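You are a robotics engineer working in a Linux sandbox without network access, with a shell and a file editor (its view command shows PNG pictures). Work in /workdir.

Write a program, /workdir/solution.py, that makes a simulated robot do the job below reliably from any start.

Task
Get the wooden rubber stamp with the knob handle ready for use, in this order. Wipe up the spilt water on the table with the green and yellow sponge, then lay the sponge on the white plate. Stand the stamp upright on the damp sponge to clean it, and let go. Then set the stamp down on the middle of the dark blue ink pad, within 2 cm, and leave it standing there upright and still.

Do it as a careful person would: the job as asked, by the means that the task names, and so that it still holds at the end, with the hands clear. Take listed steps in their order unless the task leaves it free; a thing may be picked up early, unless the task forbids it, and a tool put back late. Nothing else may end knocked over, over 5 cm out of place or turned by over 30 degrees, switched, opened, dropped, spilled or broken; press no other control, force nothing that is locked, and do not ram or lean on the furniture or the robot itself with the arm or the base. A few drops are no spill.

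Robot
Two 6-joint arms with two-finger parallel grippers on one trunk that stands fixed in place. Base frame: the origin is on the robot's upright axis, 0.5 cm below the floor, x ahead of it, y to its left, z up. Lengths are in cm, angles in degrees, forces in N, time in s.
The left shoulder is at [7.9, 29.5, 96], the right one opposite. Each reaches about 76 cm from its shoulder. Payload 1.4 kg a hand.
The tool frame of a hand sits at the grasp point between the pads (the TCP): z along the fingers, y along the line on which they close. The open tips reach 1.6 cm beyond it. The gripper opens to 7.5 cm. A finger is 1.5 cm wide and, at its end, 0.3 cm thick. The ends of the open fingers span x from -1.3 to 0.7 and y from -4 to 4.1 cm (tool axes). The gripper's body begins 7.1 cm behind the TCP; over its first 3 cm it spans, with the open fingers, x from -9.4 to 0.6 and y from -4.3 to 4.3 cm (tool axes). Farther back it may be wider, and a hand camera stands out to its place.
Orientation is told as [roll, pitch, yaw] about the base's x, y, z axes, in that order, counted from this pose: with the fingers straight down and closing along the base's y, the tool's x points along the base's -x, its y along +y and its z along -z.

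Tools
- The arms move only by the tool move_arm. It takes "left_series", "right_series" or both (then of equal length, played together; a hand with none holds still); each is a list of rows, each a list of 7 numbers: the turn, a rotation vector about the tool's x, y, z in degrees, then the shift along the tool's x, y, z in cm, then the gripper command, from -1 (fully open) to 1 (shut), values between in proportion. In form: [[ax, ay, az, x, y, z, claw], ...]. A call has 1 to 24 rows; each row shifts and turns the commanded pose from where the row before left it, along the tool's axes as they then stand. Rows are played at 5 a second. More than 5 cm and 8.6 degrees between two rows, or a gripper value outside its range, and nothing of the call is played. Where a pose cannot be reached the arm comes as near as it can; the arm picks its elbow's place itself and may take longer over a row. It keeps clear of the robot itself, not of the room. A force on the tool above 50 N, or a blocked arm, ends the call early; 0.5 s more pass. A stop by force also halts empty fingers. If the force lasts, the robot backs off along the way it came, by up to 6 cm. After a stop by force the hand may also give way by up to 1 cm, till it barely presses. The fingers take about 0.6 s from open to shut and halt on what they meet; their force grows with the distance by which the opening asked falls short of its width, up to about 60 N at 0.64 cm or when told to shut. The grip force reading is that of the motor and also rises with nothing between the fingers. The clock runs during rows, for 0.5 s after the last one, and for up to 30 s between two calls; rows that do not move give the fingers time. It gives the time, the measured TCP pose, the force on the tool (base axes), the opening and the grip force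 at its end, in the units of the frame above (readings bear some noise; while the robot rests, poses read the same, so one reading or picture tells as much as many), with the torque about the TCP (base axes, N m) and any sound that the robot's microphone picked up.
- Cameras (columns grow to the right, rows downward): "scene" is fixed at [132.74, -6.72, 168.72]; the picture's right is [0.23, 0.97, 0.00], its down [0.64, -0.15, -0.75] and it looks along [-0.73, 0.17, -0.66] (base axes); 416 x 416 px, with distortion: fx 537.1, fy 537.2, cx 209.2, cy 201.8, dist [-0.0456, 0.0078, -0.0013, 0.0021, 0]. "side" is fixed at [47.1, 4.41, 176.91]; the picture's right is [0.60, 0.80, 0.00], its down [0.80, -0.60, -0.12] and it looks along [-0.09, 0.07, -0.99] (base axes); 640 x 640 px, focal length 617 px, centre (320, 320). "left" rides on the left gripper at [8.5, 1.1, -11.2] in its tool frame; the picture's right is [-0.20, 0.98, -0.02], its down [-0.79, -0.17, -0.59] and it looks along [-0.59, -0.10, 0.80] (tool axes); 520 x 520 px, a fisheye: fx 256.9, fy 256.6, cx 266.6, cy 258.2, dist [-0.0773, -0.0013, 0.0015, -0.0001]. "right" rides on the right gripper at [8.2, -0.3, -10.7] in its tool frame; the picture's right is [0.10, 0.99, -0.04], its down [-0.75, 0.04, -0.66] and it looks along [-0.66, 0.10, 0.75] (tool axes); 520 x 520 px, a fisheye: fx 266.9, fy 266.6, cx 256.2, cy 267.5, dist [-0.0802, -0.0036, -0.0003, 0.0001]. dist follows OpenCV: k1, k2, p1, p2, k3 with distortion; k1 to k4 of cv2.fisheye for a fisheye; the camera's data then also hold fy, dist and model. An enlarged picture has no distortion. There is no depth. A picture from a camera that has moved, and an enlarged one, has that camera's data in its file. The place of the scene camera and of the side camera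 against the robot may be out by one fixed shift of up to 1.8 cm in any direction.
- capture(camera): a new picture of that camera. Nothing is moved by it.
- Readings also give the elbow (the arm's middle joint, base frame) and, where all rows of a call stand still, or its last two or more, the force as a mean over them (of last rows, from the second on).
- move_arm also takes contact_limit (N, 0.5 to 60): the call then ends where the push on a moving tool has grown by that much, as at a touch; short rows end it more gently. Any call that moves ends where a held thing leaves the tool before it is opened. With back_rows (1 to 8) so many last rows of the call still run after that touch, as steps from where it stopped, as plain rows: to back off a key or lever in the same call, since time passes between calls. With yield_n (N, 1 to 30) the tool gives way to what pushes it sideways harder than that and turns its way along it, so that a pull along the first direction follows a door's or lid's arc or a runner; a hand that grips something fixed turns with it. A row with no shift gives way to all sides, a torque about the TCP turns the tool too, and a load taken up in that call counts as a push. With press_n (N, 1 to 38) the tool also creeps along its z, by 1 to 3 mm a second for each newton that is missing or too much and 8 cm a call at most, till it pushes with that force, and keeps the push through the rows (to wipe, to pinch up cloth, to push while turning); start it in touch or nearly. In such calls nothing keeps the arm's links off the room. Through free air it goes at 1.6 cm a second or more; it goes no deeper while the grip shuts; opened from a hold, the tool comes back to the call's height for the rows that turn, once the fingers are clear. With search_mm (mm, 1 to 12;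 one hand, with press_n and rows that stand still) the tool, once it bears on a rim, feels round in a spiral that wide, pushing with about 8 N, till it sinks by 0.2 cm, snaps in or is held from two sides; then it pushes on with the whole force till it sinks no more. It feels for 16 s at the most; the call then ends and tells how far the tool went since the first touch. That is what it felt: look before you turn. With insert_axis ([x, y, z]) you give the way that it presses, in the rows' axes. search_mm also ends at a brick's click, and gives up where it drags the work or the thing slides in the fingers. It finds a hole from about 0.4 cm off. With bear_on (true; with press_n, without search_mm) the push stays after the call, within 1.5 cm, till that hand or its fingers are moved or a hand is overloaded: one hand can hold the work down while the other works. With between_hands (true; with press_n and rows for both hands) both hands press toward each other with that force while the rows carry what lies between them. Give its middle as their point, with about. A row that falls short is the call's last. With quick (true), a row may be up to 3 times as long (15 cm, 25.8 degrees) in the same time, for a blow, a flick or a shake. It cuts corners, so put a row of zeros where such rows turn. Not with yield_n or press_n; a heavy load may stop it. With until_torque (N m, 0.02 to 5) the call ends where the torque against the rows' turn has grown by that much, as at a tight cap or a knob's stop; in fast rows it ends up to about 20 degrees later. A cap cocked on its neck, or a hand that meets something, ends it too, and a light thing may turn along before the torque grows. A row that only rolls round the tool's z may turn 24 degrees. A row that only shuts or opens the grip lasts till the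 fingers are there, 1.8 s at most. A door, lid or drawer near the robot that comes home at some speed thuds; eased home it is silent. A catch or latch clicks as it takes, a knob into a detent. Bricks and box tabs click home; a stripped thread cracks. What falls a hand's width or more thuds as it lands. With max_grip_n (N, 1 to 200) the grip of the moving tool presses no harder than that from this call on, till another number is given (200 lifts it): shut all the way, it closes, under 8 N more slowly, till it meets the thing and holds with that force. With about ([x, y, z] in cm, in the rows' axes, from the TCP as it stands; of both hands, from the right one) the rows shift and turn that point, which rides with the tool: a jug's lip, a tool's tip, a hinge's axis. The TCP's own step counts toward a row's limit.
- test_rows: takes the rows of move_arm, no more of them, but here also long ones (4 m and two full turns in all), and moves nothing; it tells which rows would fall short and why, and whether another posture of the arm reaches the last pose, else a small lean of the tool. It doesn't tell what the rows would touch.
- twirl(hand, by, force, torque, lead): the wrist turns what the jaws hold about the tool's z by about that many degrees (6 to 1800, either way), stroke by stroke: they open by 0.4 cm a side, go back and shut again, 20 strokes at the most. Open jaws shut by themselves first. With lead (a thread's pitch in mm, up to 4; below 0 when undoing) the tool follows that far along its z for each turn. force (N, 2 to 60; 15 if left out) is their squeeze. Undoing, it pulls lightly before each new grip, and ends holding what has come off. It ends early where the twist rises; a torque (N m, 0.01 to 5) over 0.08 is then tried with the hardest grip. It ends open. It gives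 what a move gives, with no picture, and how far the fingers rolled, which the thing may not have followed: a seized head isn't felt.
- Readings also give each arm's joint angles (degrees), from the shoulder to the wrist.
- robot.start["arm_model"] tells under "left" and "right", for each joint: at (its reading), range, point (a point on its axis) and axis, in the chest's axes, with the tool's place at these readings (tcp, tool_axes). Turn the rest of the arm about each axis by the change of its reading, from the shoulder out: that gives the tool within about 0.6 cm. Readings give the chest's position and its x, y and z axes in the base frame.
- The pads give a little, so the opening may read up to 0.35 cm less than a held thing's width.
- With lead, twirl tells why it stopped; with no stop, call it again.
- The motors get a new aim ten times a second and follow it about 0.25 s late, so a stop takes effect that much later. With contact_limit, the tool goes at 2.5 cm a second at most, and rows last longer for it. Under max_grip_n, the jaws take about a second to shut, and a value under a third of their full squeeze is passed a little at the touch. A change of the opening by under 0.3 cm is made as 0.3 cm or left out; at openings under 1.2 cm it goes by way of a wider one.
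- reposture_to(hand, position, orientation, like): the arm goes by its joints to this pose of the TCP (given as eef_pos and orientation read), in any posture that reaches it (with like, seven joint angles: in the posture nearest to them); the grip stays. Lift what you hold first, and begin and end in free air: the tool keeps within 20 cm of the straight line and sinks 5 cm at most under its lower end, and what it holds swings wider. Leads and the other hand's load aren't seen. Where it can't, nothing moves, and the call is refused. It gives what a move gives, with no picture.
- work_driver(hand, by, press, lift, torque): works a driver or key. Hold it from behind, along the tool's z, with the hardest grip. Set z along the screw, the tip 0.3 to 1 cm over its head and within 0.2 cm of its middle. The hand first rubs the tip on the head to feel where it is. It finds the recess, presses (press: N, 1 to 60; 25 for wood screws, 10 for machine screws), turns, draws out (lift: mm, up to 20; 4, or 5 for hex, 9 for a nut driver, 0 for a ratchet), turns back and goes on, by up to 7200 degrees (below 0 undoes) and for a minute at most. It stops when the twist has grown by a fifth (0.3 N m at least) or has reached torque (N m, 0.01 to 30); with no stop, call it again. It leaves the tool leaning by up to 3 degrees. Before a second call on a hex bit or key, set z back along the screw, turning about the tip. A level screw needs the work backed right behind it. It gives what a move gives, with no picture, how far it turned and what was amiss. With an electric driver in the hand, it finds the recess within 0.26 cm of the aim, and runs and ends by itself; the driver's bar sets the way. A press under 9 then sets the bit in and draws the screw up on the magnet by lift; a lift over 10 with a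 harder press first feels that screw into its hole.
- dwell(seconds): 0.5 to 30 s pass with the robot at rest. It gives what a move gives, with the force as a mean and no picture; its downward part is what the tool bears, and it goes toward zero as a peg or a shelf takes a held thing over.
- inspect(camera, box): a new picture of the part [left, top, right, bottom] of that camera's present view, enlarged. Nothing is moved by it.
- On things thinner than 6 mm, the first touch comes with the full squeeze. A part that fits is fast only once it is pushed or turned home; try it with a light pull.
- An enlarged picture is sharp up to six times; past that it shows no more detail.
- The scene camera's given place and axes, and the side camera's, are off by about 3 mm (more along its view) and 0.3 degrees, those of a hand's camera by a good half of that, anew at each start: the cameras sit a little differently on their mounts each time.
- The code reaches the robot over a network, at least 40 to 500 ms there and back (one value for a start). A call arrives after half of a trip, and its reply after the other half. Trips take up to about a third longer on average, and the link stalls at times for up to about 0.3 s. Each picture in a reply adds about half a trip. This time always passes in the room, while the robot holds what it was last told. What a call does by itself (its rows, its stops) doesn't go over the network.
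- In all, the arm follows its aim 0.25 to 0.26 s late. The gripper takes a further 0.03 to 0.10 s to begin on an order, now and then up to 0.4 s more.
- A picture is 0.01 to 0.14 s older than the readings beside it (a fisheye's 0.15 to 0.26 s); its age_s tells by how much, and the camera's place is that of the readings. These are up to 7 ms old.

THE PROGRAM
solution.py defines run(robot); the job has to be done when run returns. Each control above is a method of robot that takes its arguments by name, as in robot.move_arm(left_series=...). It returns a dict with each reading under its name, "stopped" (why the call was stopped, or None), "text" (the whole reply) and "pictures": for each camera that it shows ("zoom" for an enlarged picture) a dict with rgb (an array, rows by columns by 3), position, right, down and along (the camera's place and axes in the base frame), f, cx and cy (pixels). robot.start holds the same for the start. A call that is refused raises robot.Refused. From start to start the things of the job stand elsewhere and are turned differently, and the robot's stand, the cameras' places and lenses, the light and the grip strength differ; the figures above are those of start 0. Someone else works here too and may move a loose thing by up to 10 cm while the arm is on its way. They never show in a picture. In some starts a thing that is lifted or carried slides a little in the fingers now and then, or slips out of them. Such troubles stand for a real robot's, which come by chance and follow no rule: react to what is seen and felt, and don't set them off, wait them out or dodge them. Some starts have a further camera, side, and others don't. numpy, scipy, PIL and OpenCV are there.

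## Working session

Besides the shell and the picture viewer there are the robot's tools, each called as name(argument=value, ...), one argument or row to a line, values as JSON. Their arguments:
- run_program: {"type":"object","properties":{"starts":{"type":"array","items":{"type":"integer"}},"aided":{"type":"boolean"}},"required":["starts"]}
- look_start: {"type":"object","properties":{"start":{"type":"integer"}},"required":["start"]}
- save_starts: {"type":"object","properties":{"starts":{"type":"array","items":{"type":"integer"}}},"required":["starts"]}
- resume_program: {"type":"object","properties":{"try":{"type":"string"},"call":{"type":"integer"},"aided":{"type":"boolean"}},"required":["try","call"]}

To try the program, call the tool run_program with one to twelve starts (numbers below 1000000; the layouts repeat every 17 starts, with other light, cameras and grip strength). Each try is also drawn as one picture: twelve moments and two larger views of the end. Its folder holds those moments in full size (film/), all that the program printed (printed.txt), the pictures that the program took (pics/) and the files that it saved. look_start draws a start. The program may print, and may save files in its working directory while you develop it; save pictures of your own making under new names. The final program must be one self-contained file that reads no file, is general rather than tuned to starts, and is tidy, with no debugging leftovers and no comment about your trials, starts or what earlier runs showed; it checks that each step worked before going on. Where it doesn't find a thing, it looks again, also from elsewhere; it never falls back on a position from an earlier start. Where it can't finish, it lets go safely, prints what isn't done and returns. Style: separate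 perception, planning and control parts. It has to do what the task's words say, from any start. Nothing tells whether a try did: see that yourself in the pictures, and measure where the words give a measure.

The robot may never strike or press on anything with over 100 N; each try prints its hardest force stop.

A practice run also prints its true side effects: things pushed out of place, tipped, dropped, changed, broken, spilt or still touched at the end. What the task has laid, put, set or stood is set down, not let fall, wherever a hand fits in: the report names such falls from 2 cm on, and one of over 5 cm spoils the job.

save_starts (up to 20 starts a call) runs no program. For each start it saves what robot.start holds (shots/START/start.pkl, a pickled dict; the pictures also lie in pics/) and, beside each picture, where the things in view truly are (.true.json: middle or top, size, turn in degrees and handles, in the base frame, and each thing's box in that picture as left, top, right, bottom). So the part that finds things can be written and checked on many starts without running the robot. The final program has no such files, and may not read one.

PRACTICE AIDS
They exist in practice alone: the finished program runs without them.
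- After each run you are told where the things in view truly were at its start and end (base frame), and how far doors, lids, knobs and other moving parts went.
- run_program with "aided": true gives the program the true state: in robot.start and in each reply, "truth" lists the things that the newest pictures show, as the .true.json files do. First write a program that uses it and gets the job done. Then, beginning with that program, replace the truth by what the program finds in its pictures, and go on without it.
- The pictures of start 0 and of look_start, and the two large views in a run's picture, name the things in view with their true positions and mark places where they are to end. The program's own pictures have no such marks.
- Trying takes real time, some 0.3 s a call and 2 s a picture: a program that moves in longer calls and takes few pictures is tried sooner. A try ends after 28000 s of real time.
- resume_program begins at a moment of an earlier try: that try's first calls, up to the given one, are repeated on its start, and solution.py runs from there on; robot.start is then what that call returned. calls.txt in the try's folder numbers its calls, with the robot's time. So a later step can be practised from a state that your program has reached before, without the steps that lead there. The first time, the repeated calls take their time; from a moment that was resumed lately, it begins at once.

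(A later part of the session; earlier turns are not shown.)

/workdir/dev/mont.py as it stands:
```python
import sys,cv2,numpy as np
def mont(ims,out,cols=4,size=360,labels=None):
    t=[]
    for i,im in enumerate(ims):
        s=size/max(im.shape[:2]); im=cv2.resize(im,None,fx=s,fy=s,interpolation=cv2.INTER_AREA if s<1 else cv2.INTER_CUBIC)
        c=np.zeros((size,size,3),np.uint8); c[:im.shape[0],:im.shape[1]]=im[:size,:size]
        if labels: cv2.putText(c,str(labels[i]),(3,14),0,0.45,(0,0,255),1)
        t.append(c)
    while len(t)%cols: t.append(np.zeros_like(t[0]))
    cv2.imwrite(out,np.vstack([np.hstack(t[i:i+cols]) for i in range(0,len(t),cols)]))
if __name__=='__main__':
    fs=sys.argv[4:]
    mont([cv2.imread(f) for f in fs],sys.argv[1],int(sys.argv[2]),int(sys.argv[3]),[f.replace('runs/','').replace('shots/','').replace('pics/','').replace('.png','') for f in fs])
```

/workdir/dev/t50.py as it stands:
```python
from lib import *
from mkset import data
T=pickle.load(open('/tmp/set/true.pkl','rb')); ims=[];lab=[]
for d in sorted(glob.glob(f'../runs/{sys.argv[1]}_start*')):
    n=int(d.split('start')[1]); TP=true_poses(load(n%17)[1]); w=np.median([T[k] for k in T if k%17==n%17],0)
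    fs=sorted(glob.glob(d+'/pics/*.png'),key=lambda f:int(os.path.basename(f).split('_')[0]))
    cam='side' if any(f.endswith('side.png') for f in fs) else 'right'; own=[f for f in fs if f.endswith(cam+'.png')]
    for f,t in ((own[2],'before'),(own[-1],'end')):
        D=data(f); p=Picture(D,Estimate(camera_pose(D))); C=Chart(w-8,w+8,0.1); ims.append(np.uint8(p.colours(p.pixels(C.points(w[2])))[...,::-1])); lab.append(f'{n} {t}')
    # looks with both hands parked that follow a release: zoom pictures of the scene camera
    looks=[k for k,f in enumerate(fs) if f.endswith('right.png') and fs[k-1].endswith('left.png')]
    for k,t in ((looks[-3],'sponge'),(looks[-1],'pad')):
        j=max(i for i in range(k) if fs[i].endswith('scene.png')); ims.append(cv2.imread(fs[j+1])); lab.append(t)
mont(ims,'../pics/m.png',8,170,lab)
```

```bash
cd /workdir/dev && python3 t50.py 040 && cat > t57.py <<'E'
from lib import *
ims=[];lab=[]
for n,sl in ((939,slice(7,28)),(946,slice(7,14))):
    d=f'/workdir/runs/040_start{n}'
    fs=sorted(glob.glob(d+'/pics/*_scene.png'),key=lambda f:int(os.path.basename(f).split('_')[0]))
    print(n,len(fs))
    for f in fs[sl]:
        im=cv2.imread(f); h=im.shape[0]
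        ims.append(cv2.resize(im[int(.25*h):int(.85*h),int(.2*h):int(.8*h)],(440,440),interpolation=cv2.INTER_CUBIC)); lab.append(f'{n} '+os.path.basename(f)[:3])
mont(ims,'../pics/m2.png',7,220,lab)
E
python3 t57.py; md5sum ../solution.py; grep -n "open(\|pickle\|truth\|DEBUG" ../solution.py
```

```text
939 37
946 35
23b09a0e2b69581057ea519d0442f1cb  ../solution.py
```

View /workdir/pics/m.png

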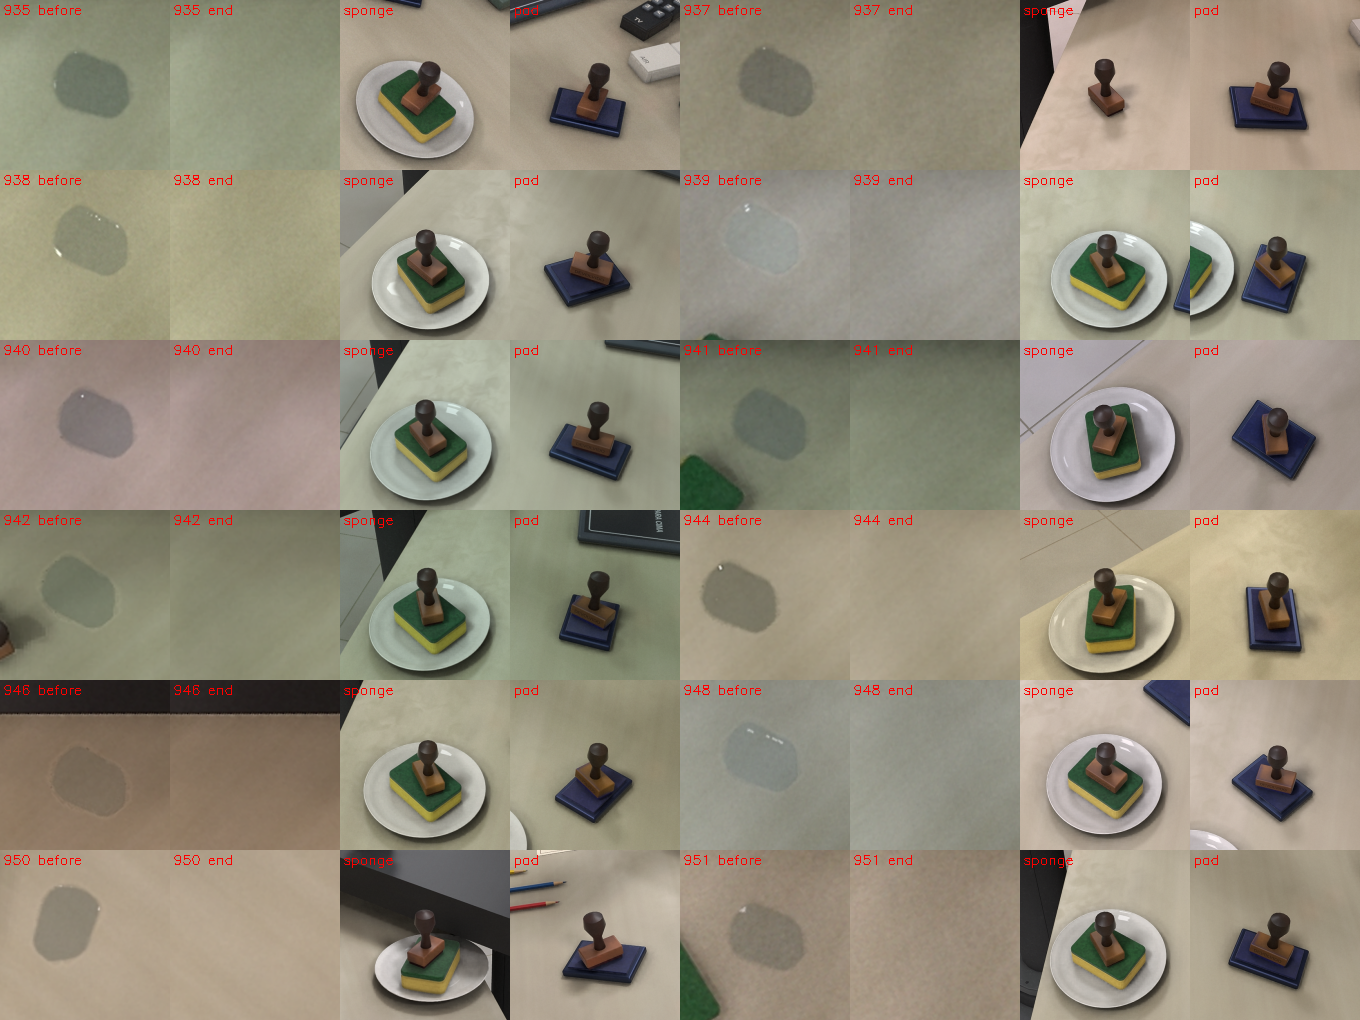

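View /workdir/pics/m2.png

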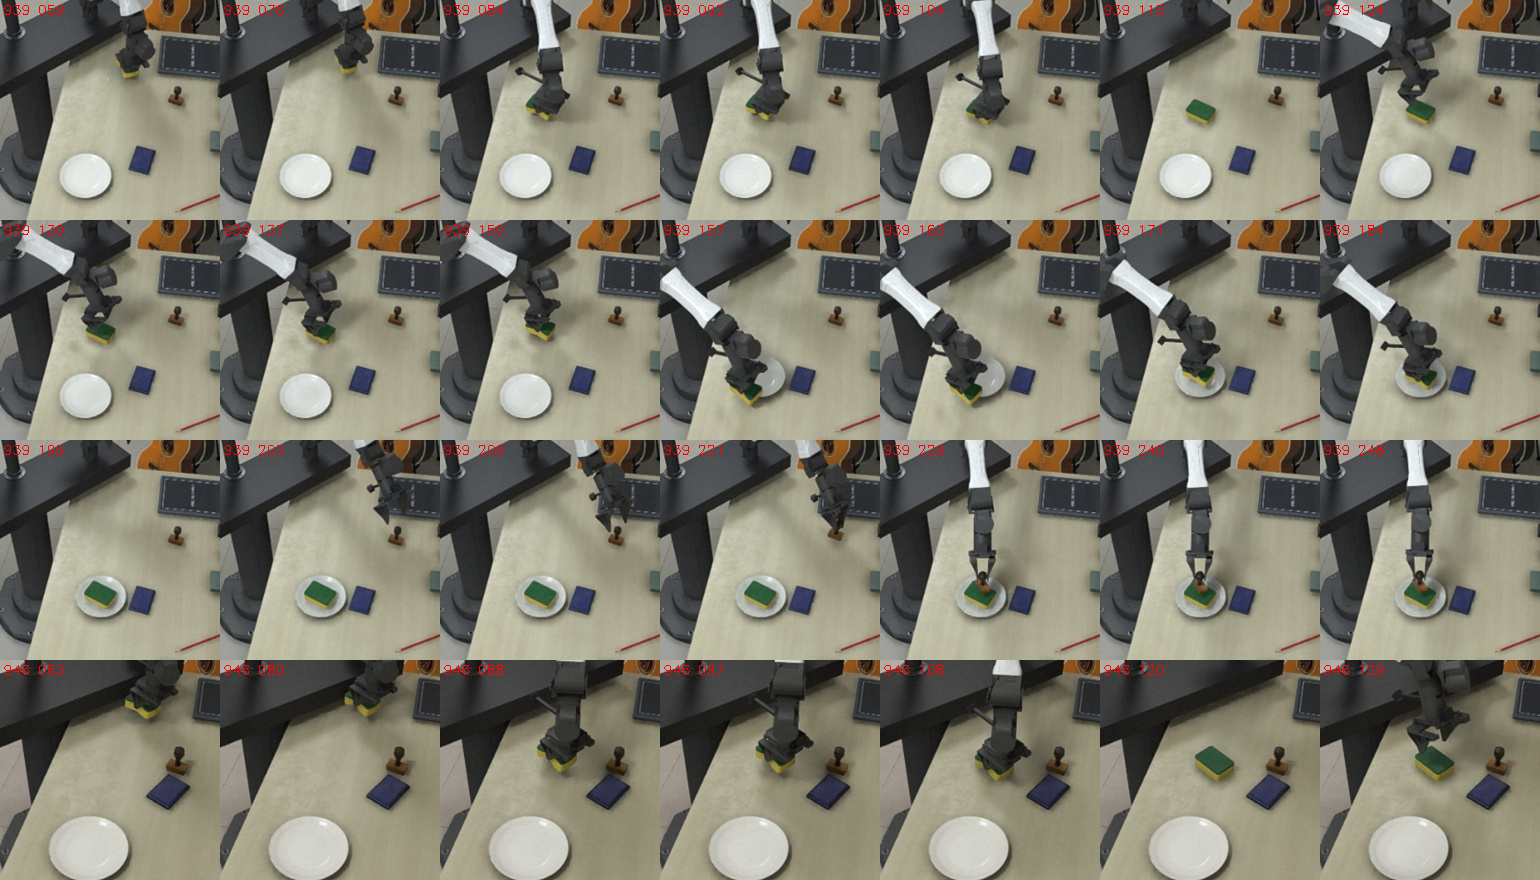

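```bash
cd /workdir/dev && cat > t58.py <<'E'
from lib import *
ims=[];lab=[]
num=lambda f:int(os.path.basename(f).split('_')[0])
fs=sorted(glob.glob('/workdir/runs/040_start937/pics/*.png'),key=num)
looks=[k for k,f in enumerate(fs) if f.endswith('right.png') and fs[k-1].endswith('left.png')]
for k in looks[-6:]:
    j=max(i for i in range(k) if fs[i].endswith('scene.png')); ims.append(cv2.imread(fs[j+1])); lab.append(f'937 {num(fs[j])}')
fs=sorted(glob.glob('/workdir/runs/040_start939/pics/*.png'),key=num)
for j in [i for i,f in enumerate(fs) if f.endswith('scene.png')][-12:]:
    ims.append(cv2.imread(fs[j+1])); lab.append(f'939 {num(fs[j])}')
mont(ims,'../pics/m.png',6,250,lab)
E
python3 t58.py
```

```text
(no output)
```

View /workdir/pics/m.png

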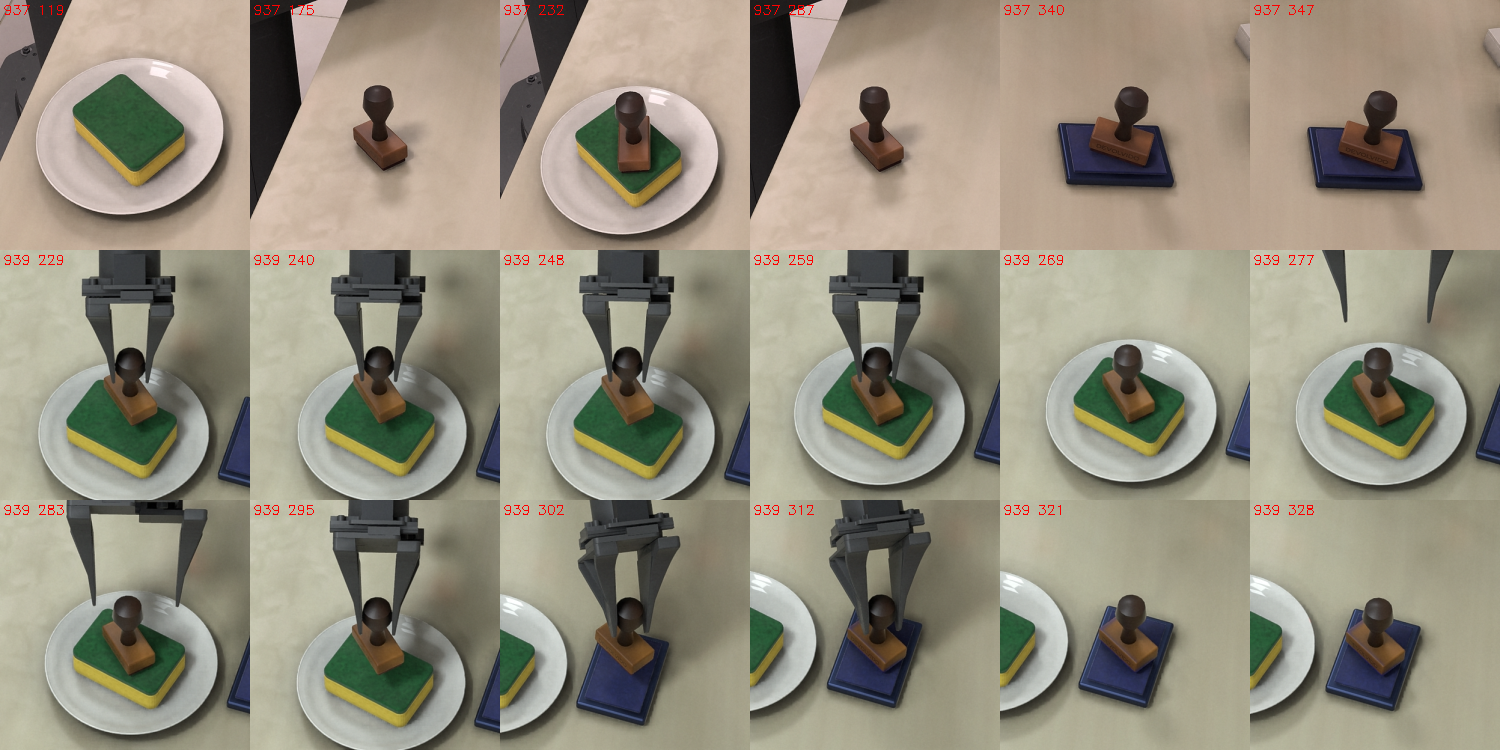

